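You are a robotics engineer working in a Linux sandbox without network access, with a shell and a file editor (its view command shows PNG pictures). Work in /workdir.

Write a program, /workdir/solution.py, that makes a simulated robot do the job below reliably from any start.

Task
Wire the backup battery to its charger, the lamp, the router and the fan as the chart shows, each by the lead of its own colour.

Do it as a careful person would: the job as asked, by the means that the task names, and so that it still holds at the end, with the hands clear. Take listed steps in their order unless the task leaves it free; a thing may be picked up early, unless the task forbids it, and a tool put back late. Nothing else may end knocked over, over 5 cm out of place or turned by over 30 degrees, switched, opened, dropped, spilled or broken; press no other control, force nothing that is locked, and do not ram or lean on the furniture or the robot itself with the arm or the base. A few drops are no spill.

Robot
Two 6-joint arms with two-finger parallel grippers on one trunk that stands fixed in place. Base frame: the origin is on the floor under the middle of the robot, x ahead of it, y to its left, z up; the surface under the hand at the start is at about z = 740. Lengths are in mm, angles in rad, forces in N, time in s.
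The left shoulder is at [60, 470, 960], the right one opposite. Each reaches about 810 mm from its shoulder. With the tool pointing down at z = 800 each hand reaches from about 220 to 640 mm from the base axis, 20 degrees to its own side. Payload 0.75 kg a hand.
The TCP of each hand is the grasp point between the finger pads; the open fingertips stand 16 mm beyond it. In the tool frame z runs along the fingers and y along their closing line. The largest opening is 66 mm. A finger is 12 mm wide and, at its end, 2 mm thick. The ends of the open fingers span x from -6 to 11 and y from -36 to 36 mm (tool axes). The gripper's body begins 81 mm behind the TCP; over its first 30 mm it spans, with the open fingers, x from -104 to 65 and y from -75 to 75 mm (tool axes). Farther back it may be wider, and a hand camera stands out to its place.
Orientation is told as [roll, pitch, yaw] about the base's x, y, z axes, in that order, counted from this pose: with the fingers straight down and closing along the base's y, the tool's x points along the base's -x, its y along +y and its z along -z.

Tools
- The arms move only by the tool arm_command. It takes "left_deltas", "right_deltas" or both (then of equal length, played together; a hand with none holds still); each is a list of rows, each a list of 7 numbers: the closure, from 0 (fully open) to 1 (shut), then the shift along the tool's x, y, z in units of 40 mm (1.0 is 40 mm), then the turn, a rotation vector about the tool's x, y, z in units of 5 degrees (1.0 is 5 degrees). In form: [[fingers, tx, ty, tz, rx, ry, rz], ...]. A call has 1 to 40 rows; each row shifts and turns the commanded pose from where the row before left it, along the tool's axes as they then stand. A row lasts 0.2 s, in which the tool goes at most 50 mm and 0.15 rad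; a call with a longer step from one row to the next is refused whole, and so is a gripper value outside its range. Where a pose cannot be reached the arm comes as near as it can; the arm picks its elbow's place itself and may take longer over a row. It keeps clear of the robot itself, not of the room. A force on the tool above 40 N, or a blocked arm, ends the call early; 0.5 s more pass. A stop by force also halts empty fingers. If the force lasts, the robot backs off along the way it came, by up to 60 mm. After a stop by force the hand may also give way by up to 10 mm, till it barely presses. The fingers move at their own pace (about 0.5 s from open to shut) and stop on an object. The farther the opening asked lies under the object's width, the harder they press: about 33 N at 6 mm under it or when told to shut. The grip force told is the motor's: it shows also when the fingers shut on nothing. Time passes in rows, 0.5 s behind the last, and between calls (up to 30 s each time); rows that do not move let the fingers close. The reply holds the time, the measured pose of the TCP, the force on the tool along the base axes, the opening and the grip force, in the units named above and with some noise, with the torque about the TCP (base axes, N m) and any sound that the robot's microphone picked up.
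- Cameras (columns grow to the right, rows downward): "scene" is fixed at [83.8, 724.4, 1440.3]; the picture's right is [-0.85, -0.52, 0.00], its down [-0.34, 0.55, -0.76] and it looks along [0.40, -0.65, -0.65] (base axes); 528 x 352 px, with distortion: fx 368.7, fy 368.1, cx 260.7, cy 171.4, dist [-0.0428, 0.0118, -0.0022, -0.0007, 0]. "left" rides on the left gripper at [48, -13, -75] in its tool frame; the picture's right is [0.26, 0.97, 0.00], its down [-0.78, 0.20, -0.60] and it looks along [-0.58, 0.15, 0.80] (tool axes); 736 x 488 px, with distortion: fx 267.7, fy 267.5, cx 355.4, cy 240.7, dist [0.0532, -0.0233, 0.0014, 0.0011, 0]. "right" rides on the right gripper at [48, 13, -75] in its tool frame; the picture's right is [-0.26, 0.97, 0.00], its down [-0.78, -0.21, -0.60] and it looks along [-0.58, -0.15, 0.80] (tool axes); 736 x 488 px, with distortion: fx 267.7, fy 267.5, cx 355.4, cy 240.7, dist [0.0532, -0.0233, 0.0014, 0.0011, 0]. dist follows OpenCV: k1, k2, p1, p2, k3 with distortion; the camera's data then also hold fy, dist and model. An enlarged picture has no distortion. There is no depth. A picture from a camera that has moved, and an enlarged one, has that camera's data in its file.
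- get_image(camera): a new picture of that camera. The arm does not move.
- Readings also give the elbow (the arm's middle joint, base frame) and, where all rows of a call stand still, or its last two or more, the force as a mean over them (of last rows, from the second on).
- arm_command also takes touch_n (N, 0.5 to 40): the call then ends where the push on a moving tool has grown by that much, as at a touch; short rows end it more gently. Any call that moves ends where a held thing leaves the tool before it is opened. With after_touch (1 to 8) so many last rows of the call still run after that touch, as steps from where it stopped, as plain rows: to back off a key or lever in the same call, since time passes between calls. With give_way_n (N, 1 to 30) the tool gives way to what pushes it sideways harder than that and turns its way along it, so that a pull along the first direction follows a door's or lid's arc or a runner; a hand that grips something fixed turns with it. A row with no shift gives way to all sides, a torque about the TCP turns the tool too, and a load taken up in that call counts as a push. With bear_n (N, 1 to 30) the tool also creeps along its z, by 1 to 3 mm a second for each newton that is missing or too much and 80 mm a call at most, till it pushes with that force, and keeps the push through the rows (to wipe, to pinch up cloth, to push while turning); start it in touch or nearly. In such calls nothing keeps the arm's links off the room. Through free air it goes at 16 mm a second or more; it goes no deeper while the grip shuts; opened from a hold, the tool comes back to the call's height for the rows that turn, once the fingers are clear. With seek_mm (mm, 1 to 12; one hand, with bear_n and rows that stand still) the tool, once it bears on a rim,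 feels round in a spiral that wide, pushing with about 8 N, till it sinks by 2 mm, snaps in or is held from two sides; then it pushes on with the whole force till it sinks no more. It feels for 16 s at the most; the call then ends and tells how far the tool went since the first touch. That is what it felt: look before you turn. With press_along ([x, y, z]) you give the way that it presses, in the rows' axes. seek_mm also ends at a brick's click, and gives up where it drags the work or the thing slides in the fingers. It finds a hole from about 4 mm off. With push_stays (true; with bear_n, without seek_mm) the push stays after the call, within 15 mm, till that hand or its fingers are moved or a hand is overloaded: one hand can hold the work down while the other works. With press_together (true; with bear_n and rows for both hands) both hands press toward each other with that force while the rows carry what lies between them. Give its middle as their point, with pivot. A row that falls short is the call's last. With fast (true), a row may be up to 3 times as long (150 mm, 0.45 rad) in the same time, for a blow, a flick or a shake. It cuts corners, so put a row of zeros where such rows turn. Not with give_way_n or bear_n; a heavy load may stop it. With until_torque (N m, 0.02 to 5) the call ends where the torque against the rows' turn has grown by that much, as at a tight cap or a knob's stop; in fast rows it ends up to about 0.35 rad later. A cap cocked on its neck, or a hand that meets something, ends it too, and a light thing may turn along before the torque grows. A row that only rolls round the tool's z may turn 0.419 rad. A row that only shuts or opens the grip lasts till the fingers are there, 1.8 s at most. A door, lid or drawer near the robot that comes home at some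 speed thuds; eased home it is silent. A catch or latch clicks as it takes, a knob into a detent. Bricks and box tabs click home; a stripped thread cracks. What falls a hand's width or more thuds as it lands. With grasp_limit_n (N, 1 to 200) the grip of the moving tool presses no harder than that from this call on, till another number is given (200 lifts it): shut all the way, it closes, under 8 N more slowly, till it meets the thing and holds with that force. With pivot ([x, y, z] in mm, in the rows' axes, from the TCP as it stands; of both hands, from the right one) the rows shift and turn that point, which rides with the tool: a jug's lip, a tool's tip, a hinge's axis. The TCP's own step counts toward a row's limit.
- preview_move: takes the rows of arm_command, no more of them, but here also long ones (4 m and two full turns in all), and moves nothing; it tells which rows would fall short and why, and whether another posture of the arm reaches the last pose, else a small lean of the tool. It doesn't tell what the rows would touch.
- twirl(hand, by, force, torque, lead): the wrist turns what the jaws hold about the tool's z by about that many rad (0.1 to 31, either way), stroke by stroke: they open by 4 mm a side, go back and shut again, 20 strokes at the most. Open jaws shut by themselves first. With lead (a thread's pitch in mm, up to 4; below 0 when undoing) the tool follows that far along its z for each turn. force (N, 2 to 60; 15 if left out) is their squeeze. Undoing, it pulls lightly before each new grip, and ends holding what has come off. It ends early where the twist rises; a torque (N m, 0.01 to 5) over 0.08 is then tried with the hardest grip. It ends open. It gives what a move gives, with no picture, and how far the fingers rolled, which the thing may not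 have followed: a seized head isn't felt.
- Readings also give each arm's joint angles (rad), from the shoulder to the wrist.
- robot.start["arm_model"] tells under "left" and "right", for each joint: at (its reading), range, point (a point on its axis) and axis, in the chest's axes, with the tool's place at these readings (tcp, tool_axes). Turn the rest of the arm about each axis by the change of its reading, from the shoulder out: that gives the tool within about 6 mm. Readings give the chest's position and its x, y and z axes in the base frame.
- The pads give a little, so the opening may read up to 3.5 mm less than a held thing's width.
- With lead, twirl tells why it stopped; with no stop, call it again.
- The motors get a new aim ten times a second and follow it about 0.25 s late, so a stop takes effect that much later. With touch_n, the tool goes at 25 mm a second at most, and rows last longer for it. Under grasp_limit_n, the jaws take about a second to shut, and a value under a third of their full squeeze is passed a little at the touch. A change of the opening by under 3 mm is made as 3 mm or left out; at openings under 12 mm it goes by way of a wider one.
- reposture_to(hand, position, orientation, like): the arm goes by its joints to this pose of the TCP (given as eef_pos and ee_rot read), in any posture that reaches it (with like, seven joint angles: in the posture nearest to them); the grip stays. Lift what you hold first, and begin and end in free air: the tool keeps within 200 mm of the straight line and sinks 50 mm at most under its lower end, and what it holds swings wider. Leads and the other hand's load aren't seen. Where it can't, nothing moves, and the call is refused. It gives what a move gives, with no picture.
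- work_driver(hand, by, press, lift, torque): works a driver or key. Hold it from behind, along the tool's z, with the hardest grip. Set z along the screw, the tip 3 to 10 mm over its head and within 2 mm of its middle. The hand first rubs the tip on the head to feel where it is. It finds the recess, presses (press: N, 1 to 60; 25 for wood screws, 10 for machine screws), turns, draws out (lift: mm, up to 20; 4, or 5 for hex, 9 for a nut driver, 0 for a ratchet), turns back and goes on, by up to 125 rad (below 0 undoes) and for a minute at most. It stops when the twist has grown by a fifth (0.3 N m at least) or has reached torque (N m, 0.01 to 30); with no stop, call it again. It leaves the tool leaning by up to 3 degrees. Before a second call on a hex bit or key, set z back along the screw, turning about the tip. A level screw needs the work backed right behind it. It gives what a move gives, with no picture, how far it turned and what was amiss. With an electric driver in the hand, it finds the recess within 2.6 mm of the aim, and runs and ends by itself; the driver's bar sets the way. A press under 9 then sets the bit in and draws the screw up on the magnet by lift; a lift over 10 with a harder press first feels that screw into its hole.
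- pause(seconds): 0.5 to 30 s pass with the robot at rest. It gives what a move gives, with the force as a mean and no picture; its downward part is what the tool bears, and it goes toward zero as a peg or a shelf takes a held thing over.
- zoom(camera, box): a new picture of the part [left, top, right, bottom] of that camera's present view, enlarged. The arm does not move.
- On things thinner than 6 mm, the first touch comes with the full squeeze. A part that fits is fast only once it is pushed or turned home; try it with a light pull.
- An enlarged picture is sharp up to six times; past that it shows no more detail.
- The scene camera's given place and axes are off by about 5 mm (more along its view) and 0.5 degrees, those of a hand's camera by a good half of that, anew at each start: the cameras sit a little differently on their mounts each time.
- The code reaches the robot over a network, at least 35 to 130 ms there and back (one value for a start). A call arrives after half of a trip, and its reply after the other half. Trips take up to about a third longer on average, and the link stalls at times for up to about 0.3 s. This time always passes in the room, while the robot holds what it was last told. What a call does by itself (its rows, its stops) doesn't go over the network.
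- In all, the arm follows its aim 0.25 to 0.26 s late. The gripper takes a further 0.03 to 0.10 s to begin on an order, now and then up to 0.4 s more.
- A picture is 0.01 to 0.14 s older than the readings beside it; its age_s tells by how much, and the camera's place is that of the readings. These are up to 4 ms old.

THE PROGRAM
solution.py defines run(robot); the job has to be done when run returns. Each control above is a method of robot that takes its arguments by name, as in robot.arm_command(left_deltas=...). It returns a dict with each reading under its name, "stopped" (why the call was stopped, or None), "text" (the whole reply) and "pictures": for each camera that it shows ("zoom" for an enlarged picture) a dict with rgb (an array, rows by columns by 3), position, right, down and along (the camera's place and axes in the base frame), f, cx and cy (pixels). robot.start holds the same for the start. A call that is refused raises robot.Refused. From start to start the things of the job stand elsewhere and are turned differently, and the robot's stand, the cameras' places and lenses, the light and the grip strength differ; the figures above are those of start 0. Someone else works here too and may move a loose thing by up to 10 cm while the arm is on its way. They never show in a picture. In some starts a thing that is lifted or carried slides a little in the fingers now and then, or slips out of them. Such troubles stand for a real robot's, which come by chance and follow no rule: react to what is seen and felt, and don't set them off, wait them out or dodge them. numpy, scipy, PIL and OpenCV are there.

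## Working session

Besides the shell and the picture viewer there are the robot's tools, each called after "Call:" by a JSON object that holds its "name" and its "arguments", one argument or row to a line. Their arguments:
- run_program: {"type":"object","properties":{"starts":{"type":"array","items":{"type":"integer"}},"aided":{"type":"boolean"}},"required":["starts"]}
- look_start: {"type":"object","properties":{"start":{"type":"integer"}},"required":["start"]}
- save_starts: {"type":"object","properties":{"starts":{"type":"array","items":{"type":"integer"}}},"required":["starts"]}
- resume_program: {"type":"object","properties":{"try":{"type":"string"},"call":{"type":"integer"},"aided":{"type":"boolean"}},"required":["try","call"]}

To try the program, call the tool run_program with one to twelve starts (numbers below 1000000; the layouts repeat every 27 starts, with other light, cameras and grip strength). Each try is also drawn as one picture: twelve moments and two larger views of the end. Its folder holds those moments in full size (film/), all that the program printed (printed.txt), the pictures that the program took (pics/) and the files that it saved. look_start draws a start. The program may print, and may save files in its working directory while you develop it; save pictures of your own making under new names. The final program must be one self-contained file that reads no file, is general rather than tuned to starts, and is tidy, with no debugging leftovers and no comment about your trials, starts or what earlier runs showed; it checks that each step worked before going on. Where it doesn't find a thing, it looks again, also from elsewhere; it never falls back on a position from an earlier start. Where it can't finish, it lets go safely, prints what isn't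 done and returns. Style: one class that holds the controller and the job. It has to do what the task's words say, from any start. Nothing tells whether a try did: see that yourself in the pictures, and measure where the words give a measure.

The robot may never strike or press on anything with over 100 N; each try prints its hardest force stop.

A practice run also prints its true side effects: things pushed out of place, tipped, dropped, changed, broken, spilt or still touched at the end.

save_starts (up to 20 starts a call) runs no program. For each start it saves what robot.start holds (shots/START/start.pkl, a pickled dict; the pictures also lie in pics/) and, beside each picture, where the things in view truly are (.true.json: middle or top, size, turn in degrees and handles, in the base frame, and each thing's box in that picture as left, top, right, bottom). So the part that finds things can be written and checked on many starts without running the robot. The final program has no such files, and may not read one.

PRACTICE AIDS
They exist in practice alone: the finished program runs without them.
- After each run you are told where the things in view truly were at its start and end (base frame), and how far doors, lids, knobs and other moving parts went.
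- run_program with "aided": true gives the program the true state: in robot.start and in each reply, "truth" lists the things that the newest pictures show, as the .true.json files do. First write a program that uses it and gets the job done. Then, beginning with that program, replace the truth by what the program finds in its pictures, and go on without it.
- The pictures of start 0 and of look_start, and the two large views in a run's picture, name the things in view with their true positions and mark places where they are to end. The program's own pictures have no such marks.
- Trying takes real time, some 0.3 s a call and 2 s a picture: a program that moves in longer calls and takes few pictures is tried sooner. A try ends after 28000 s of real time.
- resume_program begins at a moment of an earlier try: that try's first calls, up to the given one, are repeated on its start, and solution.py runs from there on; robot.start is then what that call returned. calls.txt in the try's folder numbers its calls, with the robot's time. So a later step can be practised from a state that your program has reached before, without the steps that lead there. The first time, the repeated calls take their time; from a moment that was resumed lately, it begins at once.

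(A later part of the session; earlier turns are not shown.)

```bash
cd /workdir && cat src/a_head.py src/d_class.py; cat pl.py build.sh
```

```text
"""Wires the backup battery to its charger, the lamp, the router and the fan.

The hands' cameras find the socket rings and, from them, the board and the arms' own errors.
Each plug is then taken from the table, measured in the fingers, steered onto its socket by
sight and pushed home. Lengths are in mm, angles in rad, forces in N.
"""
from contextlib import suppress
from itertools import product
from types import SimpleNamespace as NS

import cv2
import numpy as np
from scipy.ndimage import gaussian_filter1d
from scipy.optimize import least_squares
from scipy.spatial.transform import Rotation

UP = np.array([0.0, 0.0, 1.0])
FINGERS_DOWN = np.diag([-1.0, 1.0, -1.0])
JOINTS = [0, 1, 3, 4, 5, 6]
SIDE = {"left": 1, "right": -1}
TABLE = 740.0
LEVER = 200.0  # a turn counts as the shift that it makes at this distance
# How far each joint's aim has to lead it to turn it backward and forward.
FRICTION_LAG = np.array([[-4, -40, -14, -6, -6, -6], [4, -3, 5, 6, 6, 6]]) / 1000
STIFFNESS = np.array([160, 240, 320, 57, 90, 40]) * 1000.0  # N mm a rad
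# How far the joints' readings and a camera's mount (turn, shift) are usually off.
OFFSET_SPREAD = np.radians([1.5, 1.0, 1.0, 4.0, 3.0, 2.0])
MOUNT_SPREAD = np.array([0.01, 0.01, 0.01, 3.0, 3.0, 3.0])
# The left hand's views of the board, mirrored for the right: distance, y, height, yaw, lean, roll.
SURVEY = [(165, 250, 140, 0, 0.8, 0), (145, 110, 120, 0, 0.85, 0), (145, 110, 70, 0, 0.5, 0),
          (125, 200, 70, 0, 0.5, -0.25), (125, 290, 70, 0.15, 0.5, 0), (125, 380, 70, 0, 0.45, -0.4),
          (145, 330, 160, -0.3, 0.9, 0), (165, 250, 160, 0, 0.15, 0)]

# The sockets from left to right: name, place along the board, colour of the face, lead.
SOCKETS = [("charger", 348.0, "red", "red"), ("lamp", 209.5, "yellow", "yellow"),
           ("battery CHARGE", 78.0, "black", "red"), ("battery LAMP", 26.0, "black", "yellow"),
           ("battery ROUTER", -26.0, "black", "white"), ("battery FAN", -78.0, "black", "blue"),
           ("router", -211.5, "white", "white"), ("fan", -349.0, "blue", "blue")]
LEADS = ("red", "yellow", "white", "blue")
ALONG = np.array([s[1] for s in SOCKETS])
SOCKET_HEIGHT, RING, HOLE = 42.0, 9.1, 3.25
# Corners of what stands on the board, from the middle of the sockets' row: the devices, the board,
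# the lamp's shade and stem, the router's aerials, the fan's cage, and the chart behind them.
OBSTACLES = np.array([[(0, -400, -42), (120, 400, 45)], [(-10, -420, -42), (130, 420, -8)],
                      [(-10, 173, 130), (62, 246, 178)], [(20, 200, 0), (70, 220, 170)],
                      [(58, -260, 0), (75, -163, 150)], [(25, -411, 45), (95, -287, 170)],
                      [(150, -400, -42), (400, 400, 260)]], float)
STAND = np.array([(-500, -900, 0), (176, 900, 845)], float)  # where the robot keeps its hands out, in the base frame
# Corners of the hand's parts in the tool frame: the fingers, their bulges, rail, housing and camera.
HAND_PARTS = [[(-10, -18, -20), (16, 18, -10)], [(-22, -32, -81), (28, 32, -35)], [(-45, -75, -111), (30, 75, -81)],
              [(-104, -24, -160), (40, 24, -92)], [(35, -35, -95), (68, 35, -60)]]
HAND = np.concatenate([np.stack(np.meshgrid(*[np.linspace(a, b, int((b - a) / 16) + 2) for a, b in zip(*part)]), -1)
                       .reshape(-1, 3) for part in HAND_PARTS])

# A plug: a pin, a round body, and a boot that tapers to the cord.
PIN, BODY, BOOT = 10.0, 30.0, 10.0
BODY_R, BOOT_R, BOOT_END_R, CORD_R, BEVEL = 6.43, 4.46, 2.97, 2.25, 0.75
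GRIP_PLACE = 17.0  # from the body's front to the middle of the finger pads
SHOULDER_PLACE = 37.0  # the same, where the pads hold the boot and push on the body's rear
HOME_GAP = (1.9, 3.5)  # the gap that a picture shows between a socket and a plug that is home: usually, and at most
PLUG_WIDTH = (10.0, 13.5)  # what the opening may read with a plug's body in the fingers
RIM_PUSH, FULL_PUSH = 12.0, 36.0  # the hardest push before the pin is in the hole, and after
OPEN, NARROW = 0.55, 0.64  # the fingers' closure on the way to a plug, and to a cord
LIFT, STANDOFF = 60.0, 65.0  # how high it is carried, and how far from the socket its body arrives
# Points of its outline: part (body, boot, front rim, rear rim, boot's end), side, place on the part.
OUTLINE = np.array([(part, side, t) for side in (1, -1) for part, places in enumerate(
    [(0.04, 0.96, 20), (0.1, 0.92, 8), (0.05, 0.9, 10), (0.15, 1.1, 8), (0.15, 0.8, 4)]) for t in np.linspace(*places)])
TINT = {"red": (1.0, -1.0, 0.0), "yellow": (0.7, 0.3, -1.0), "blue": (-0.3, -0.7, 1.0), "white": (1.0, 0.0, 0.0)}


def unit(v):
    return v / np.maximum(np.linalg.norm(v, axis=-1, keepdims=True), 1e-9)


def turn(vector):
    """Rotation matrix of a rotation vector."""
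    return cv2.Rodrigues(np.asarray(vector, float))[0]


def turn_of(matrix):
    """Rotation vectors of rotation matrices."""
    return Rotation.from_matrix(matrix.reshape(-1, 3, 3)).as_rotvec().reshape(matrix.shape[:-1])


def heading(yaw, rise=0.0):
    return np.array([np.cos(yaw) * np.cos(rise), np.sin(yaw) * np.cos(rise), np.sin(rise)])


def yaw_of(v):
    return np.arctan2(v[1], v[0])


def attitude(yaw, lean, roll=0.0):
    """Tool axes with the fingertips leaning ahead along yaw, rolled about that direction."""
    return turn([0, 0, yaw]) @ turn([roll, 0, 0]) @ turn([0, -lean, 0]) @ FINGERS_DOWN


def middle_of(plug):
    return plug.front - plug.axis * BODY / 2


def distance_to(box, points):
    """How near each cloud of points comes to a box."""
    return np.linalg.norm(points - np.clip(points, *box), axis=-1).min(-1)


def spokes(normal, count):
    """Unit vectors round a normal."""
    first = unit(np.cross(UP, normal))
    a = np.arange(count)[:, None] * 2 * np.pi / count
    return np.cos(a) * first + np.sin(a) * np.cross(normal, first)




class Trouble(Exception):
    """A step did not work."""


class Wiring:
    """Controls both arms and does the job."""

    def __init__(self, robot):
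        self.robot = robot
        self.troubles = (Trouble, robot.Refused)
        self.reply = robot.start
        self.arms = [make_arm(robot.start, hand) for hand in SIDE]
        self.sightings = []
        self.board = None
        self.shifts = np.zeros((len(SOCKETS), 3))
        self.done = set()
        self.tried = []
        self.setbacks = 0

    # Moving

    def note(self, reply):
        self.reply = reply
        for arm in self.arms:
            arm.q = read_joints(arm, reply)

    def tool(self, arm):
        """Where the tool truly is."""
        return forward(arm, arm.q + arm.offsets)

    def send(self, arm, aims, rest=1, **options):
        """Plays joint aims as rows, with some still rows behind them. Tells whether they all ran."""
        poses = forward(arm, np.vstack([arm.aim, *aims]))
        rows = []
        for p, R, next_p, next_R in zip(poses.p, poses.R, poses.p[1:], poses.R[1:]):
            spin = turn_of(R.T @ next_R)
            count = int(max(np.linalg.norm(next_p - p) / 45, np.linalg.norm(spin) / 0.14)) + 1
            rows += [np.r_[arm.closure, (next_p - p) @ R @ turn(spin * i / count) / count / 40,
                           np.degrees(spin) / count / 5].tolist() for i in range(count)]
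        rows += [[arm.closure] + [0.0] * 6] * rest
        for first in range(0, len(rows), 40):
            self.note(self.robot.arm_command(**{arm.hand + "_deltas": rows[first:first + 40]}, **options))
            if self.reply["stopped"]:
                for each in self.arms:
                    each.aim = at_rest(each)
                return False
            if "out of reach" in self.reply["text"]:
                break
        followed = "out of reach" not in self.reply["text"] and np.abs(aims[-1] - arm.q).max() < 0.3
        arm.aim = aims[-1] if followed else at_rest(arm)
        return followed

    def follow(self, arm, path, free=True):
        """Runs through true joint angles, leading each joint by its friction, which is learnt in free air."""
        before, last, slack, way = arm.q, arm.q, arm.aim - arm.q, np.zeros(6)
        aims = []
        for q in path - arm.offsets:
            way = np.where(np.abs(q - last) > 1e-5, np.sign(q - last), way)
            slack = np.select([way < 0, way > 0], arm.lag, slack)
            aims += [q + slack] if aims else eased(arm.aim, q + slack)
            last = q
        if aims and not self.send(arm, aims):
            raise Trouble(self.reply["stopped"] or "the arm did not follow")
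        if free:
            trust = np.where(np.abs(last - before) < 0.05, 0.5, 0.25)
            arm.lag += trust * np.where([way < 0, way > 0], 1, 0.6) * np.clip(arm.aim - arm.q - slack, -0.02, 0.02)

    def shift(self, arm, p, R, stride=10.0, free=True):
        """A short straight move."""
        start = arm.q + arm.offsets
        self.follow(arm, joint_path(arm, start, inverse(arm, p, R, start)[0], stride), free)

    def grip(self, arm, closure):
        arm.closure = closure
        self.send(arm, [arm.aim], rest=3)

    def clearance(self, p, R):
        """For many poses: the hand's distance from the stand, the table, the board's things and their plugs."""
        points = p[:, None] + HAND @ R.swapaxes(1, 2)
        room = np.minimum(distance_to(STAND, points), points[..., 2].min(1) - TABLE - BODY_R)
        if self.board is None:
            return room
        points = (points - self.board[:3]) @ turn(UP * self.board[3])
        plugs = [np.array([(-BODY - BOOT, -BODY_R, -BODY_R), (0, BODY_R, BODY_R)]) + [0, ALONG[k], 0] for k in self.done]
        return np.min([room] + [distance_to(box, points) for box in [*OBSTACLES, *plugs]], axis=0)

    def route(self, arm, goal):
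        """A path to true joint angles, round what stands in the way."""
        start = arm.q + arm.offsets
        routes = []
        for back, up in ((0, 0), (40, 0), (0, 40), (80, 20), (40, 80), (120, 120)):
            path = joint_path(arm, start, goal, 25.0, (-back, 0, up))
            tools = forward(arm, np.vstack([start, path]))
            routes.append((min(self.clearance(tools.p, tools.R).min(), 20) - (back + up) / 50, path))
        return max(routes, key=lambda route: route[0])[1]

    def travel(self, arm, goal):
        """A long move. Rows may stick where the wrist is straight, so that stretch goes by the joints."""
        side = np.sign(goal[4] - arm.offsets[4])
        for _ in range(5):
            path = self.route(arm, goal)
            if arm.q[4] * side > 0:
                return self.follow(arm, path)
            bend = (path[:, 4] - arm.offsets[4]) * side
            self.follow(arm, path[bend < -0.2])
            beyond = path[min((bend < 0.2).sum(), len(path) - 1)] - arm.offsets
            pose = forward(arm, beyond)
            try:
                self.note(self.robot.reposture_to(
                    hand=arm.hand, position=pose.p.tolist(), like=np.insert(beyond, 2, 0).tolist(),
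                    orientation=Rotation.from_matrix(pose.R @ FINGERS_DOWN).as_euler("xyz").tolist()))
                arm.aim = at_rest(arm) if self.reply["stopped"] else inverse(arm, pose.p, pose.R, arm.q)[0]
            except self.robot.Refused as e:
                log('>> refused', e, arm.q, beyond)
                self.cross_by_rows(arm, side)
        raise Trouble("the wrist cannot be turned over")

    def cross_by_rows(self, arm, side):
        """Bends the wrist over to its other side, with the TCP kept in place."""
        start = arm.q + arm.offsets
        goal = placed(arm, np.where(np.arange(6) == 4, 0.22 * side + arm.offsets, start), self.tool(arm).p + UP * 15)
        self.send(arm, joint_path(arm, start, goal, 25.0) + (arm.aim - start))

    def go(self, arm, p, R):
        """Travels to a pose in the handiest posture. Tells whether there is one."""
        q, cost = postures(arm, np.array([p], float), R[None])
        cost = cost[:, 0] + np.abs(q[:, 0] - arm.q).sum(1)
        if cost.min() < np.inf:
            self.travel(arm, q[cost.argmin(), 0])
        return cost.min() < np.inf

    # Seeing

    def eye(self, arm, q, offsets, mount):
        tool = forward(arm, q + offsets)
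        return NS(p=tool.p + tool.R @ (arm.eye + mount[3:]), R=tool.R @ turn(mount[:3]) @ arm.eye_axes)

    def look(self, arm, at=None, times=1.0):
        """A picture from a hand's camera without distortion: whole, or enlarged round a point."""
        if at is None:
            picture = self.robot.get_image(camera=arm.hand)["pictures"][arm.hand]
        else:
            half = np.array(arm.lens.size) / times / 2
            middle = project(NS(**vars(self.eye(arm, arm.q, arm.offsets, arm.mount)), **vars(arm.lens)), at)
            middle = np.clip(middle, half, arm.lens.size - half)
            box = [round(v) for v in (*(middle - half), *(middle + half))]
            picture = self.robot.zoom(camera=arm.hand, box=box)["pictures"]["zoom"]
        rgb, f, cx, cy = (picture[k] for k in ("rgb", "f", "cx", "cy"))
        if "dist" in picture:
            lenses = [np.array([[f, 0, cx], [0, fy, cy], [0, 0, 1.0]]) for fy in (picture["fy"], f)]
            maps = cv2.initUndistortRectifyMap(lenses[0], np.array(picture["dist"], float), None, lenses[1],
                                               rgb.shape[1::-1], cv2.CV_32FC1)
            rgb = cv2.remap(rgb, *maps, cv2.INTER_CUBIC)
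        return NS(rgb=rgb.astype(np.float32), f=f, c=np.array([cx, cy]),
                  **vars(self.eye(arm, arm.q, arm.offsets, arm.mount)))

    def socket(self, number):
        """Mouth of a socket, and the way into it."""
        return (self.board[:3] + turn(UP * self.board[3]) @ (self.shifts[number] + [0, ALONG[number], 0]),
                heading(self.board[3]))

    def lying_height(self):
        """The height of the axis of a plug that lies on the table."""
        return self.board[2] - SOCKET_HEIGHT + BODY_R

    def record(self, arm, view, number, ring):
        self.sightings.append(NS(arm=arm, q=arm.q, number=number, size=ring.size,
                                 centre=(ring.centre - view.p) @ view.R, normal=ring.normal @ view.R))
        if self.board is None:
            self.board = np.append(ring.centre - [0, ALONG[number], 0], 0.0)

    def calibrate(self):
        """Fits the board's place, the joints' offsets and the cameras' mounts to all rings seen."""
        groups = [NS(index=i, **{k: np.array([vars(s)[k] for s in self.sightings if s.arm is arm])
                                 for k in ("q", "number", "size", "centre", "normal")})
                  for i, arm in enumerate(self.arms)]
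        spread = np.r_[np.tile(np.r_[OFFSET_SPREAD, MOUNT_SPREAD], 2), np.tile([2.0, 2.0, 0.3], len(SOCKETS))]

        def unpack(x):
            return x[:4], x[4:28].reshape(2, 2, 6), x[28:].reshape(-1, 3)

        def misfit(x):
            board, errors, shifts = unpack(x)
            mouths = board[:3] + (shifts + np.outer(ALONG, [0, 1, 0])) @ turn(UP * board[3]).T
            parts = [x[4:] / spread, [(board[2] - TABLE - SOCKET_HEIGHT) / 1.0]]
            for g in groups:
                if len(g.q):
                    eye = self.eye(self.arms[g.index], g.q, *errors[g.index])
                    rays, normals = (np.einsum("nij,nj->ni", eye.R, v) for v in (g.centre, g.normal))
                    distance, size = np.linalg.norm(rays, axis=1, keepdims=True), g.size[:, None]
                    miss = eye.p + rays - mouths[g.number]
                    deep = (miss * rays / distance).sum(1, keepdims=True)
                    parts += [(miss - deep * rays / distance) / (0.3 + distance / 600),
                              deep / (0.5 + 0.2 * distance / size),
                              np.cross(normals, heading(board[3])) / (0.005 + 0.4 / size)]
            return np.concatenate([np.ravel(part) for part in parts])

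        x = np.r_[self.board, np.ravel([(arm.offsets, arm.mount) for arm in self.arms]), self.shifts.ravel()]
        fit = least_squares(misfit, x, loss="soft_l1", x_scale="jac", max_nfev=25, ftol=1e-4)
        self.board, errors, self.shifts = unpack(fit.x)
        for arm, error in zip(self.arms, errors):
            arm.offsets, arm.mount = error

    def park(self, arm):
        self.go(arm, [350, 330 * arm.side, 1000], attitude(0, 0.25))

    def survey(self, arm, aside):
        """Looks at the sockets from many postures."""
        for back, y, z, yaw, lean, roll in SURVEY:
            spot = [(520 if self.board is None else self.board[0]) - back, y * arm.side + aside, TABLE + z]
            if self.board is not None:
                spot[0] -= (spot[1] - self.board[1]) * np.tan(self.board[3])
            if not self.go(arm, spot, attitude(yaw * arm.side, lean, roll * arm.side)):
                continue
            view = self.look(arm)
            for number, ring in name_rings(find_rings(view)):
                self.record(arm, view, number, ring)
            if self.sightings:
                self.calibrate()
import re,sys,glob,numpy as np
# compact log: pl.py run start [regex-from] [n]
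f=glob.glob('runs/%03d_start%s/log.txt'%(int(sys.argv[1]),sys.argv[2]))[0];out=[];L=[]
for l in open(f):
    m=re.match(r'\s+\[\s*(\S+)\s+(\S+)\s+([^\]\s]+)\s*\] push (\S+) \[.*?\] \[(.*)\]',l)
    if m:
        if float(m[1])>-11.5: out.append('%.1f(%.1f,%.1f)%.0f/%.0f'%(float(m[1]),float(m[2]),float(m[3]),float(m[4]),np.linalg.norm([float(x) for x in m[5].split()])))
    elif 'heard: snap' in l: out.append('SNAP')
    elif l.startswith('    ['): pass
    else:
        if out: L.append('   '+(' '.join(out) if 'SNAP' not in out or len(sys.argv)>5 else 'SNAP '+out[-1]));out=[]
        L.append(re.sub(r'\s+',' ',l.strip())[:260])
i=[k for k,l in enumerate(L) if re.search(sys.argv[3],l)][0] if len(sys.argv)>3 else 0
print('\n'.join(L[i:i+(int(sys.argv[4]) if len(sys.argv)>4 else 999)]))
#!/bin/bash
# usage: build.sh [tail]
cd /workdir
cat src/a_head.py src/b_vision.py src/c_body.py src/d_class.py > solution.py
[ -f src/e_job.py ] && cat src/e_job.py >> solution.py
for t in "$@"; do cat src/$t.py >> solution.py; done
python -m py_compile solution.py && wc -l solution.py
```

```bash
cd /workdir && cat src/b_vision.py src/c_body.py
```

```text
def project(view, points):
    local = (points - view.p) @ view.R
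    return local[..., :2] / np.maximum(local[..., 2:], 1e-3) * view.f + view.c


def sight(view, pixel):
    return unit(view.R @ np.append((pixel - view.c) / view.f, 1.0))


def in_picture(view, pixels, margin=3):
    return ((pixels > margin) & (pixels < np.array(view.rgb.shape[1::-1]) - 1 - margin)).all(-1)


def sample(image, pixels):
    grid = pixels.reshape(-1, pixels.shape[-2], 2).astype(np.float32)
    found = cv2.remap(image, grid, None, cv2.INTER_LINEAR, borderMode=cv2.BORDER_REPLICATE)
    return found.reshape(pixels.shape[:-1] + image.shape[2:])


def slopes(image, pixels, normals, reach):
    """Offsets along the normals, and the picture's slope at each."""
    count = int(max(reach, 1.5) * 3) + 9
    offsets = np.arange(-count, count + 1) / 3
    line = pixels[:, None] + normals[:, None] * offsets[:, None]
    across = normals[:, None, ::-1] * [1, -1]
    profile = sum(sample(image, line + k * across) for k in (-1, 0, 1)) / 3
    return offsets[8:-8], gaussian_filter1d(profile, 3, axis=1, order=1)[:, 8:-8] * 3


def peaks(offsets, slope):
    """Place and height of each row's highest peak."""
    k = slope[:, 1:-1].argmax(1) + 1
    a, b, c = (slope[np.arange(len(k)), k + j] for j in (-1, 0, 1))
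    return offsets[k] + np.clip((a - c) / np.minimum(2 * (a - 2 * b + c), -1e-6), -1, 1) / 3, b


def robust_step(jacobian, offsets, weights, scale, firmness, drift):
    """Outlier-proof step of an outline's pose towards measured edges, held by a prior."""
    step = np.zeros(jacobian.shape[1])
    for _ in range(5):
        w = weights / (1 + ((offsets - jacobian @ step) / scale) ** 2)
        step = np.linalg.solve(jacobian.T @ (jacobian * w[:, None]) + firmness,
                               jacobian.T @ (w * offsets) - firmness @ drift)
    return step, offsets - jacobian @ step


def colour_masks(rgb):
    """Where the picture shows the colour of each lead, and of the table."""
    hue, sat, val = cv2.split(cv2.cvtColor(cv2.GaussianBlur(rgb, (0, 0), 0.7) / 255, cv2.COLOR_RGB2HSV))
    table = (hue > 155) & (hue < 207) & (sat > 0.2) & (val > 0.12)
    level = np.median(val[table]) if table.sum() > 50 else 0.45
    return {"red": ((hue < 14) | (hue > 340)) & (sat > 0.4) & (val > 0.15),
            "yellow": (hue > 40) & (hue < 68) & (sat > 0.42) & (val > 0.25),
            "blue": (hue > 211) & (hue < 245) & (sat > 0.45) & (val > 0.18),
            "white": (sat < 0.2) & (val > 1.0 * level), "table": table}


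def other_leads(masks, colour):
    """Where there is a lead of another colour."""
    return cv2.dilate(np.any([masks[other] for other in TINT if other != colour], axis=0).astype(np.uint8), None)


def face_colour(rgb):
    r, g, b = rgb
    if r > 1.7 * g and r > 50:
        return "red"
    if min(r, g) > 1.5 * b and r > 70:
        return "yellow"
    if b > 1.7 * r and b > 1.4 * g and b > 60:
        return "blue"
    return "white" if min(rgb) > 90 else "black"


def fit_ring(view, centre, normal, play=0.15, reaches=(2, 1.5, 1, 0.6, 0.4, 0.4), depth=50.0):
    """Fits a socket's ring and hole. play and depth tell how far normal and distance are trusted."""
    count = 72
    start = np.r_[centre, yaw_of(normal), np.arcsin(normal[2])]
    radii = np.repeat([RING, HOLE], count)[:, None]
    ray = unit(centre - view.p)
    firmness = np.diag([4e-4, 4e-4, 4e-4, (0.5 / play) ** 2, (0.5 / play) ** 2])
    firmness[:3, :3] += np.outer(ray, ray) * (0.5 / depth) ** 2

    def outline(x, wider=0.0):
        return project(view, x[:3] + np.tile(spokes(heading(*x[3:]), count), (2, 1)) * (radii + wider))

    x = start.copy()
    for reach in reaches:
        pixels = outline(x)
        outward = outline(x, 1.0) - pixels
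        scale = np.linalg.norm(outward, axis=1).mean()
        tangent = np.concatenate([np.roll(u, 1, 0) - np.roll(u, -1, 0) for u in np.split(pixels, 2)])
        normals = unit(tangent[:, ::-1] * [1, -1])
        normals *= np.sign((normals * outward).sum(1))[:, None]
        free = in_picture(view, pixels)
        if free[:count].sum() < 6 or scale > 40:
            return None
        inner, outer = (sample(view.rgb, outline(x, d))[:count][free[:count]] for d in (-2.2, 2.2))
        step_up = outer - inner
        strong = np.linalg.norm(step_up, axis=1) >= np.median(np.linalg.norm(step_up, axis=1))
        offsets, slope = slopes(view.rgb, pixels, normals, reach * scale)
        found, height = peaks(offsets, np.r_[slope[:count] @ unit(np.median(step_up[strong], axis=0)),
                                             slope[count:].sum(2) / 3 ** 0.5])
        seen = free & (height > 2)
        jacobian = np.array([((outline(x + e * 1e-4) - pixels) * normals).sum(1) / 1e-4 for e in np.eye(5)]).T
        step, rest = robust_step(jacobian, found, seen * np.repeat([1, 0.3], count),
                                 max(0.4, reach * scale / 4), firmness, x - start)
        x += step
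    good = seen & (np.abs(rest) < max(0.6, 0.12 * scale))
    return NS(centre=x[:3], normal=heading(*x[3:]), rim=good[:count].mean(), hole=good[count:].mean(),
              size=scale * RING, face=face_colour(np.median(outer, axis=0)))


def find_rings(view):
    """All socket rings that the picture shows whole: dark spots in an even, lighter collar."""
    grey = cv2.GaussianBlur(view.rgb.min(2), (0, 0), 0.7)
    circle = spokes(heading(0), 16)
    spots = []
    for level in range(24, 170, 12):
        _, labels, stats, centres = cv2.connectedComponentsWithStats((grey < level).astype(np.uint8))
        area, box = stats[:, 4], stats[:, 2:4]
        for i in np.flatnonzero((area >= 10) & (area < 9000) & (area > 0.45 * box.prod(1))
                                & (box.max(1) < 3 * box.min(1))):
            x, y, w, h, _ = stats[i]
            spread = np.cov(np.argwhere(labels[y:y + h, x:x + w] == i)[:, ::-1].T) + np.eye(2) / 12
            shape = 2 * np.linalg.cholesky(spread)
            if abs(area[i] / (np.pi * np.linalg.det(shape)) - 1) < 0.08:
                tones = sample(grey, centres[i] + np.multiply.outer([0.4, 1.7, 2.1], circle[:, 1:] @ shape.T))
                spots.append((np.percentile(tones[1:], 10) - tones[0].mean() - 2 * tones[1:].std(), centres[i], shape))
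    rings, tried = [], []
    for score, pixel, shape in sorted(spots, key=lambda s: -s[0]):
        ray = sight(view, pixel)
        if score < 12 or ray[0] < 0.35 or ray[2] > 0.1 or any(np.linalg.norm(pixel - t) < 4 for t in tried):
            continue
        tried.append(pixel)
        model = project(view, view.p + ray * 200 + circle * HOLE)
        distance = 200 * np.sqrt(np.sqrt(np.linalg.det(2 * np.cov(model.T, bias=True))) / np.linalg.det(shape))
        fits = [fit_ring(view, view.p + ray * distance * k, heading(0)) for k in (1, 0.8, 1.2)]
        ring = max(filter(None, fits), key=lambda r: r.rim, default=None)
        if ring and ring.rim > 0.75 and ring.size > 6 and abs(ring.centre[2] - TABLE - SOCKET_HEIGHT) < 80:
            rings.append(ring)
    return rings


def name_rings(rings):
    """Pairs of socket number and ring, by the faces' colours and the rings' spacing."""
    readings = set()
    for anchor in rings:
        for k in range(len(SOCKETS)):
            places = [ALONG[k] + np.sign(r.centre[1] - anchor.centre[1]) * np.linalg.norm(r.centre - anchor.centre)
                      for r in rings]
            nearest = [int(np.abs(place - ALONG).argmin()) for place in places]
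            readings.add(tuple((j, i) for i, j in enumerate(nearest)
                               if abs(places[i] - ALONG[j]) < 14 and SOCKETS[j][2] == rings[i].face))
    best = [r for r in readings if len(r) == max(map(len, readings))]
    return [(j, rings[i]) for j, i in best[0]] if len(best) == 1 else []


def plug_outline(view, front, axis):
    """Points of the silhouettes of plugs with these front faces and axes: pixels and outward normals."""
    front, axis = front[..., None, :], axis[..., None, :]
    ahead = ((view.p - front) * axis).sum(-1, keepdims=True)
    toward = view.p - front - ahead * axis
    away = np.linalg.norm(toward, axis=-1, keepdims=True) + 1e-6
    toward = toward / away
    part, side, t = (OUTLINE[:, i:i + 1] for i in range(3))
    taper = (BOOT_R - BOOT_END_R) / BOOT
    on_body = np.arccos(np.clip(BODY_R / away, -1, 1))
    on_boot = np.arccos(np.clip((BOOT_R + taper * (ahead + BODY)) / away, -1, 1))
    parts = [part == i for i in range(5)]
    place = np.select(parts, [-t * (BODY - BEVEL), -BODY - t * BOOT, 0, 0.3 * BEVEL - BODY, -BODY - BOOT])
    radius = np.select(parts, [BODY_R, BOOT_R - taper * t * BOOT, BODY_R, BODY_R - 0.3 * BEVEL, BOOT_END_R])
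    angle = side * np.select(parts, [on_body, on_boot, np.where(ahead < 0, t * on_body, np.pi - t * (np.pi - on_body)),
                                     on_body - t * np.sign(ahead + BODY), on_boot - t * np.sign(ahead + BODY + BOOT)])
    radial = np.cos(angle) * toward + np.sin(angle) * np.cross(axis, toward)
    points = front + place * axis + radius * radial
    tangent = np.where(part >= 2, np.cross(axis, radial), axis + parts[1] * taper * radial)
    pixels = project(view, points)
    normals = unit(project(view, points + 0.01 * tangent) - pixels)[..., ::-1] * [1, -1]
    core = project(view, front - axis * np.where(parts[1] | parts[4], BODY + BOOT / 2, BODY / 2))
    return pixels, normals * np.sign(((pixels - core) * normals).sum(-1, keepdims=True))


def plug_hulls(view, front, axis):
    """Convex outlines in the picture of a plug's body, its boot and the start of its cord."""
    rim = spokes(axis, 24)
    rings = [((0, BODY_R), (BODY - BEVEL, BODY_R)), ((BODY, BOOT_R), (BODY + BOOT, BOOT_END_R)),
             ((BODY + BOOT, CORD_R), (BODY + BOOT + 15, CORD_R + 0.5))]
    return [cv2.convexHull(np.concatenate([project(view, front - s * axis + r * rim) for s, r in ends])
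                           .astype(np.float32)) for ends in rings]


def best_guesses(view, colour, fronts, axes, use, band):
    """Candidate poses in the order of how well their outlines part the plug's colour from what is round it."""
    tint = cv2.GaussianBlur(view.rgb @ np.float32(TINT[colour]), (0, 0), max(0.7, band / 3))
    pixels, normals = plug_outline(view, fronts, axes)
    pixels, normals = pixels[:, use], normals[:, use]
    contrast = sample(tint, pixels - band * normals) - sample(tint, pixels + band * normals)
    return [(fronts[i], axes[i]) for i in np.argsort(-np.tanh(contrast / 40).mean(1))]


def fit_plug(view, colour, front, axis, firmness, reaches, use=True, cover=None):
    """Fits a plug's outline. firmness holds place, yaw and rise to their starting values.

    A plug in the open comes with cover, a mask of what may lie on it; without, it is in the fingers' shade.
    """
    shaded = cover is None
    tones, tint = (np.log(view.rgb + 12) * 200, unit(np.array(TINT[colour]))) if shaded else (view.rgb, TINT[colour])
    start = np.r_[front, yaw_of(axis), np.arcsin(axis[2])]
    x = start.copy()
    for reach in reaches:
        scale = view.f / np.linalg.norm(x[:3] - view.p)
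        if not 0.3 < scale < 40:
            return None
        trials = x + np.r_[np.zeros((1, 5)), np.eye(5) * 1e-4]
        outlines, normals = plug_outline(view, trials[:, :3], heading(*trials[:, 3:].T).T)
        pixels, normals = outlines[0], normals[0]
        hulls = plug_hulls(view, x[:3], heading(*x[3:]))
        bare = np.array([all(cv2.pointPolygonTest(hull, tuple(u), False) < 0 for hull in hulls)
                         for u in pixels + 0.6 * scale * normals])
        bare &= in_picture(view, pixels) & use & (shaded or sample(cover, pixels) == 0)
        offsets, slope = slopes(tones, pixels, normals, reach * scale)
        found, height = peaks(offsets, np.maximum(-slope @ tint, 0.4 * shaded * np.linalg.norm(slope, axis=2)))
        seen = bare & (height > 2.5)
        jacobian = ((outlines[1:] - pixels) * normals).sum(2).T / 1e-4
        step, rest = robust_step(jacobian, found, seen, max(0.5, reach * scale / 4), firmness, x - start)
        x += step
    good = seen & (np.abs(rest) < max(0.8, 0.2 * scale))
    boot = OUTLINE[:, 0] == 1
    return NS(colour=colour, front=x[:3], axis=heading(*x[3:]), boot=good[boot].sum() / max(3, bare[boot].sum()),
              match=good.sum() / max(0.8 * np.sum(use), 40, bare.sum()))


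def lying_plug(view, colour, middle, yaw, cover):
    """The plug that lies near a place on the table, pointing along yaw or against it."""
    scale = view.f / np.linalg.norm(middle - view.p)
    firmness = np.diag([0.02, 0.02, 0.6, 1.0, 30.0]) ** 2
    rng = np.random.default_rng(0)
    fits = []
    for way in (yaw, yaw + np.pi):
        axes = heading(way + rng.normal(0, 0.2, 400), np.zeros(400)).T
        fronts = middle + axes * (BODY / 2 + rng.normal(0, 3, (400, 1))) + rng.normal(0, 1.5, (400, 3)) * [1, 1, 0]
        front, axis = best_guesses(view, colour, fronts, axes, OUTLINE[:, 0] < 3, 1.5 * scale)[0]
        fits.append(fit_plug(view, colour, front, axis, firmness, (2.5, 2, 1.5, 1, 0.7, 0.5), cover=cover))
    return max(filter(None, fits), key=lambda p: p.match + 0.3 * p.boot, default=None)


def held_plug(view, colour, front, near_side):
    """The plug between the fingers, in axes along its expected direction."""
    part, side, t = OUTLINE.T
    # The nearer finger hides one flank and the other finger shades most of the other.
    use = np.where(side == near_side, (part != 0) & ((part != 2) | (t < 0.55)), (part != 0) | (t < 0.4) | (t > 0.85))
    firmness = np.diag([0.1, 0.2, 0.1, 60, 2]) ** 2
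    rng = np.random.default_rng(0)
    guesses = [(front, heading(0))]
    for spread in (1, 4):
        axes = heading(np.zeros(1500), rng.normal(0, 0.06 * spread, 1500)).T
        fronts = front + (axes - heading(0)) * GRIP_PLACE + rng.normal(0, (1.5 * spread, 1.2, 2), (1500, 3))
        guesses += best_guesses(view, colour, fronts, axes, use, view.f / 120)[:4]
    fits = [fit_plug(view, colour, *guess, firmness, (1.2, 1, 0.8, 0.6, 0.4, 0.4), use) for guess in guesses]
    return max(filter(None, fits), key=lambda plug: plug.match - np.linalg.norm(plug.front - front) / 100, default=None)


def share_covered(view, plug):
    """How much of the front of a held plug lies under another lead."""
    rims = project(view, plug.front + spokes(plug.axis, 24) * BODY_R - np.outer([0, 6] * 12, plug.axis))
    front = cv2.fillConvexPoly(np.zeros(view.rgb.shape[:2], np.uint8), cv2.convexHull(np.int32(rims)), 1)
    masks = colour_masks(view.rgb)
    return max(np.sum(masks[other] * front) for other in LEADS if other != plug.colour) / max(1, front.sum())


def top_view(view, low, high, height):
    """The picture as seen from above, one pixel a mm, on a level plane; rows run along x."""
    x, y = np.meshgrid(np.arange(low[0], high[0]), np.arange(low[1], high[1]), indexing="ij")
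    pixels = project(view, np.stack([x, y, np.full(x.shape, height)], -1))
    return sample(view.rgb, pixels) * in_picture(view, pixels)[..., None].astype(np.float32)


def find_plugs(view, colour, low, high):
    """The plugs of one colour that lie on the table within a rectangle."""
    level = TABLE + BODY_R
    masks = colour_masks(top_view(view, low, high, level))
    solid = cv2.morphologyEx(masks[colour].astype(np.uint8), cv2.MORPH_CLOSE, np.ones((2, 2), np.uint8))
    spread = cv2.dilate(solid, None, iterations=2) | cv2.morphologyEx(solid, cv2.MORPH_CLOSE, None, iterations=6)
    solid |= spread & cv2.dilate(other_leads(masks, colour), None, iterations=2)
    cover = other_leads(colour_masks(view.rgb), colour)
    width = cv2.distanceTransform(solid, cv2.DIST_L2, 5)
    table = cv2.findNonZero(cv2.erode(masks["table"].astype(np.uint8), np.ones((9, 9), np.uint8)))
    if table is None:
        return []
    on_table = cv2.fillConvexPoly(np.zeros_like(solid), cv2.convexHull(table), 1)
    count, labels, stats, _ = cv2.connectedComponentsWithStats((width > 4.3).astype(np.uint8))
    plugs = []
    for i in range(1, count):
        cells = np.argwhere(labels == i)
        if not 12 < len(cells) < 900 or on_table[tuple(cells.T)].mean() < 0.2:
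            continue
        long_way = np.linalg.eigh(np.cov(cells.T))[1][:, 1]
        plug = lying_plug(view, colour, np.append(cells.mean(0) + low, level), yaw_of(long_way), cover)
        if plug and plug.match > 0.55 and abs(plug.front[2] - level) < 25:
            plugs.append(NS(**vars(plug), crossings=crossings(view, plug, cover)))
    return plugs


def crossings(view, plug, cover):
    """The places along a plug, counted from its grip, at which another lead lies in the fingers' way."""
    places = np.arange(-120, 17)
    grid = plug.front + places[:, None, None] * plug.axis + np.arange(-16, 17)[:, None] * np.cross(UP, plug.axis)
    seen = sample(cv2.erode(cover, None), project(view, grid + UP * BODY_R))
    seen[places > -8, 11:22] = 0  # its own pin
    return places[seen.sum(1) >= 3] + GRIP_PLACE


def landing(crossed):
    """How far ahead of a plug's grip the fingers can come down between other leads; None if nowhere."""
    return next((offset for offset in (0, 5, -5, 10, 15, 20) if np.sum(np.abs(crossed - offset + 3) < 15) < 3), None)


def table_map(views, plug, level, mouth, inward):
    """Points along a plug's cord, and a function that tells how much free table there is round a place."""
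    low = np.round(plug.front[:2]) - [330, 230]
    seen = [colour_masks(top_view(view, low, low + 460, level)) for view in views]
    masks = {name: np.any([each[name] for each in seen], axis=0) for name in seen[0]}
    before_board = (np.dstack(np.indices(masks["table"].shape)) + low - mouth[:2]) @ inward[:2] < -5
    own, others = masks[plug.colour] & before_board, other_leads(masks, plug.colour) > 0
    # The way from the plug to each cell: short along its cord, longer under other leads.
    toll = np.select([own, others], [1.1, 1.6], 12).astype(np.float32)
    length = np.full(own.shape, 999, np.float32)
    length[330, 230] = 0
    for _ in range(260):
        length = np.minimum(length, cv2.erode(length, None) + toll)
    unknown = cv2.morphologyEx(np.uint8(~masks["table"] & ~own), cv2.MORPH_OPEN, np.ones((9, 9), np.uint8))
    room = cv2.distanceTransform(np.uint8(~(others | (unknown > 0) | own & (length > 280))), cv2.DIST_L2, 5)
    cells, lengths, depths = np.argwhere(own), length[own], cv2.GaussianBlur(np.float32(own), (0, 0), 2)[own]
    cord = []
    for place in range(55, 250, 10):
        best = np.argmax(depths * (np.abs(lengths - place) < 4))
        near = (np.linalg.norm(cells - cells[best], axis=1) < 12) & (np.abs(lengths - place) < 20)
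        if near.sum() > 50:
            way = -np.cov(cells[near].T, lengths[near])[2, :2]
            cord.append(NS(point=np.append(cells[best] + low, level), yaw=yaw_of(way), length=place))
    return cord, lambda points: sample(room, (points[..., :2] - low)[..., ::-1])


def seated_plug(view, colour, mouth, inward):
    """The plug that sticks in a socket, if there is one, with its gap to the socket's ring."""
    ring = fit_ring(view, mouth, inward, 0.01, depth=0.5)
    if ring and ring.rim > 0.45 and np.linalg.norm(ring.centre - mouth) < 3:
        mouth = ring.centre
    use, cover = OUTLINE[:, 0] != 2, np.zeros(view.rgb.shape[:2], np.uint8)
    firmness = np.diag([1.0, 1.0, 5.0, 15, 60]) ** 2
    firmness[:3, :3] -= 0.99 * np.outer(inward, inward)
    fits = [fit_plug(view, colour, mouth - inward * gap, inward, firmness, (3, 2, 1.5, 1, 0.7, 0.5), use, cover)
            for gap in (0, 4, 8)]
    plug = max((plug for plug in fits if plug and plug.match > 0.55), key=lambda plug: plug.match, default=None)
    return plug and NS(**vars(plug), gap=(mouth - plug.front) @ inward)


def make_arm(start, hand):
    """An arm's geometry, and what is known of its state and its errors."""
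    model, chest = start["arm_model"][hand], np.array(start["chest position"])
    arm = NS(hand=hand, side=SIDE[hand], at=np.array(model["at"])[JOINTS], range=np.array(model["range"])[JOINTS],
             point=np.array(model["point"])[JOINTS] + chest, axis=unit(np.array(model["axis"])[JOINTS]),
             tcp=model["tcp"] + chest, tool=turn(turn_of(np.transpose(model["tool_axes"]))),
             offsets=np.zeros(6), mount=np.zeros(6), lag=FRICTION_LAG.copy(), closure=0.0)
    arm.q = read_joints(arm, start)
    arm.aim = at_rest(arm)
    tool, picture = forward(arm, arm.q), start["pictures"][hand]
    arm.eye = tool.R.T @ (picture["position"] - tool.p)
    arm.eye_axes = turn(turn_of(tool.R.T @ np.transpose([picture[k] for k in ("right", "down", "along")])))
    arm.lens = NS(f=picture["f"], c=np.array([picture["cx"], picture["cy"]]), size=picture["rgb"].shape[1::-1])
    return arm


def at_rest(arm):
    """The aim with which the joints stay where they are and push nowhere."""
    return arm.q + arm.lag.mean(0)


def forward(arm, q):
    """Place, axes and Jacobian of the tool, for one set of joint angles or many."""
    axes, shift = np.tile(np.eye(3), q.shape[:-1] + (1, 1)), 0.0
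    points, ways = [], []
    for i in range(6):
        angle, cross = (q[..., i] - arm.at[i])[..., None, None], np.cross(np.eye(3), arm.axis[i])
        points.append(axes @ arm.point[i] + shift)
        ways.append(axes @ arm.axis[i])
        axes = axes @ (np.eye(3) + np.sin(angle) * cross + (1 - np.cos(angle)) * (cross @ cross))
        shift = points[-1] - axes @ arm.point[i]
    p = axes @ arm.tcp + shift
    jacobian = np.concatenate([np.cross(ways, p - points), np.multiply(ways, LEVER)], -1)
    return NS(p=p, R=axes @ arm.tool, J=np.moveaxis(jacobian, 0, -1))


def pose_error(tool, p, R):
    return np.concatenate([p - tool.p, LEVER * turn_of(R @ tool.R.swapaxes(-1, -2))], -1)


def damped(jacobian, error, damping):
    back = jacobian.swapaxes(-1, -2)
    return np.linalg.solve(back @ jacobian + damping ** 2 * np.eye(back.shape[-2]), back @ error[..., None])[..., 0]


def inverse(arm, p, R, q):
    """Joint angles near q that put the tool at a pose (one or many), and how far they miss it."""
    for _ in range(40):
        tool = forward(arm, q)
        error = pose_error(tool, p, R)
        step = damped(tool.J, error, 6.0)
        q = q + step / np.maximum(1, np.abs(step).max(-1, keepdims=True) / 0.3)
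        if np.abs(step).max() < 1e-5:
            break
    return q, np.linalg.norm(error, axis=-1)


def read_joints(arm, reply):
    """The joint readings, refined by the finer reading of the tool's pose."""
    q = np.array(reply[arm.hand + "_joint angles"])[JOINTS]
    axes = Rotation.from_euler("xyz", reply[arm.hand + "_ee_rot"]).as_matrix() @ FINGERS_DOWN
    tool = forward(arm, q)
    return q + damped(tool.J, pose_error(tool, np.array(reply[arm.hand + "_eef_pos"]), axes), 120.0)


def placed(arm, q, places):
    """The joint angles that bring the TCP to these places while the wrist keeps its own."""
    q = q.copy()
    for _ in range(5):
        tool = forward(arm, q)
        q[..., :3] += damped(tool.J[..., :3, :3], places - tool.p, 20.0)
    return q


def joint_path(arm, start, goal, stride, bulge=(0, 0, 0)):
    """Joint angles that take the TCP along a line, or an arch, while the wrist's joints turn evenly."""
    first, last = forward(arm, np.array([start, goal])).p
    length = np.linalg.norm(last - first) + 2 * np.linalg.norm(bulge)
    count = int(max(length, 200 * np.abs(goal - start).max()) / stride) + 1
    share = np.arange(1, count + 1)[:, None] / count
    places = first + share * (last - first) + (1 - (2 * share - 1) ** 4) * bulge
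    return placed(arm, start + share * (goal - start), places)


def eased(start, goal):
    """Aims that slow down towards the goal, so that no joint is carried past it."""
    shares = (0.45, 0.75, 0.92, 1) if np.abs(goal - start)[:3].max() > 0.012 else (0.65, 1)
    return [start + share * (goal - start) for share in shares]


def postures(arm, p, R):
    """For many poses: the true joint angles with the wrist bent either way, and how awkward they are."""
    seed = np.tile([0.0, 0.4, 1.7, 0.0, 0.9, 0.0], (len(p), 1))
    seed[:, 0] = arm.axis[0, 2] * yaw_of((p - arm.point[1]).T)
    q, miss = inverse(arm, p, R, seed)
    q = (np.array([q, q * [1, 1, 1, 1, -1, 1] + [0, 0, 0, np.pi, 0, np.pi]]) + np.pi) % (2 * np.pi) - np.pi
    q, miss = inverse(arm, p, R, np.where(q[:1, :, 4:5] > 0, q, q[::-1]))
    read = q - arm.offsets
    room = np.minimum(read - arm.range[:, 0], arm.range[:, 1] - read).min(-1)
    bend = np.minimum(np.sign(q[..., 4]) * read[..., 4], np.abs(q[..., 4]))
    return q, (unease(room, 0.12, 0.5) + unease(bend, 0.16, 0.4) + unease(np.minimum(q, read)[..., 2], 0.35, 0.9)
               + np.where(miss < 0.5, 0, np.inf))


def unease(value, least, ample):
    """A cost that is nothing where a value is ample, and endless under the least that will do."""
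    return np.where(value < least, np.inf, 4 * (np.maximum(ample - value, 0) / (ample - least)) ** 2)


def usual_hold(lean, behind=GRIP_PLACE):
    """Front and axis in the tool frame of a plug that was taken from the table with this lean."""
    axis = np.array([-np.cos(lean), 0.0, np.sin(lean)])
    pads = np.array([2.5, 0.0, 16 - (BODY_R - 8.5 * np.sin(lean)) / np.cos(lean)])
    return NS(front=pads + behind * axis, axis=axis)


def plug_axes(axis):
    """Axes of a held plug in the tool frame: ahead, left, up."""
    up = unit(np.cross(axis, [0.0, 1.0, 0.0]))
    return np.column_stack([axis, np.cross(up, axis), up])


def carrying(hold, front, yaw, roll=0.0):
    """The tool's pose that puts a held plug's front at a place, level and pointing along yaw."""
    R = turn(UP * yaw) @ turn([roll, 0, 0]) @ plug_axes(hold.axis).T
    return front - R @ hold.front, R


def taking(plug, lean, skew):
    """The tool's pose for taking a plug, which the fingers turn by skew as they shut."""
    return carrying(usual_hold(lean, 0), plug.front - plug.axis * GRIP_PLACE, yaw_of(plug.axis) + skew)
```

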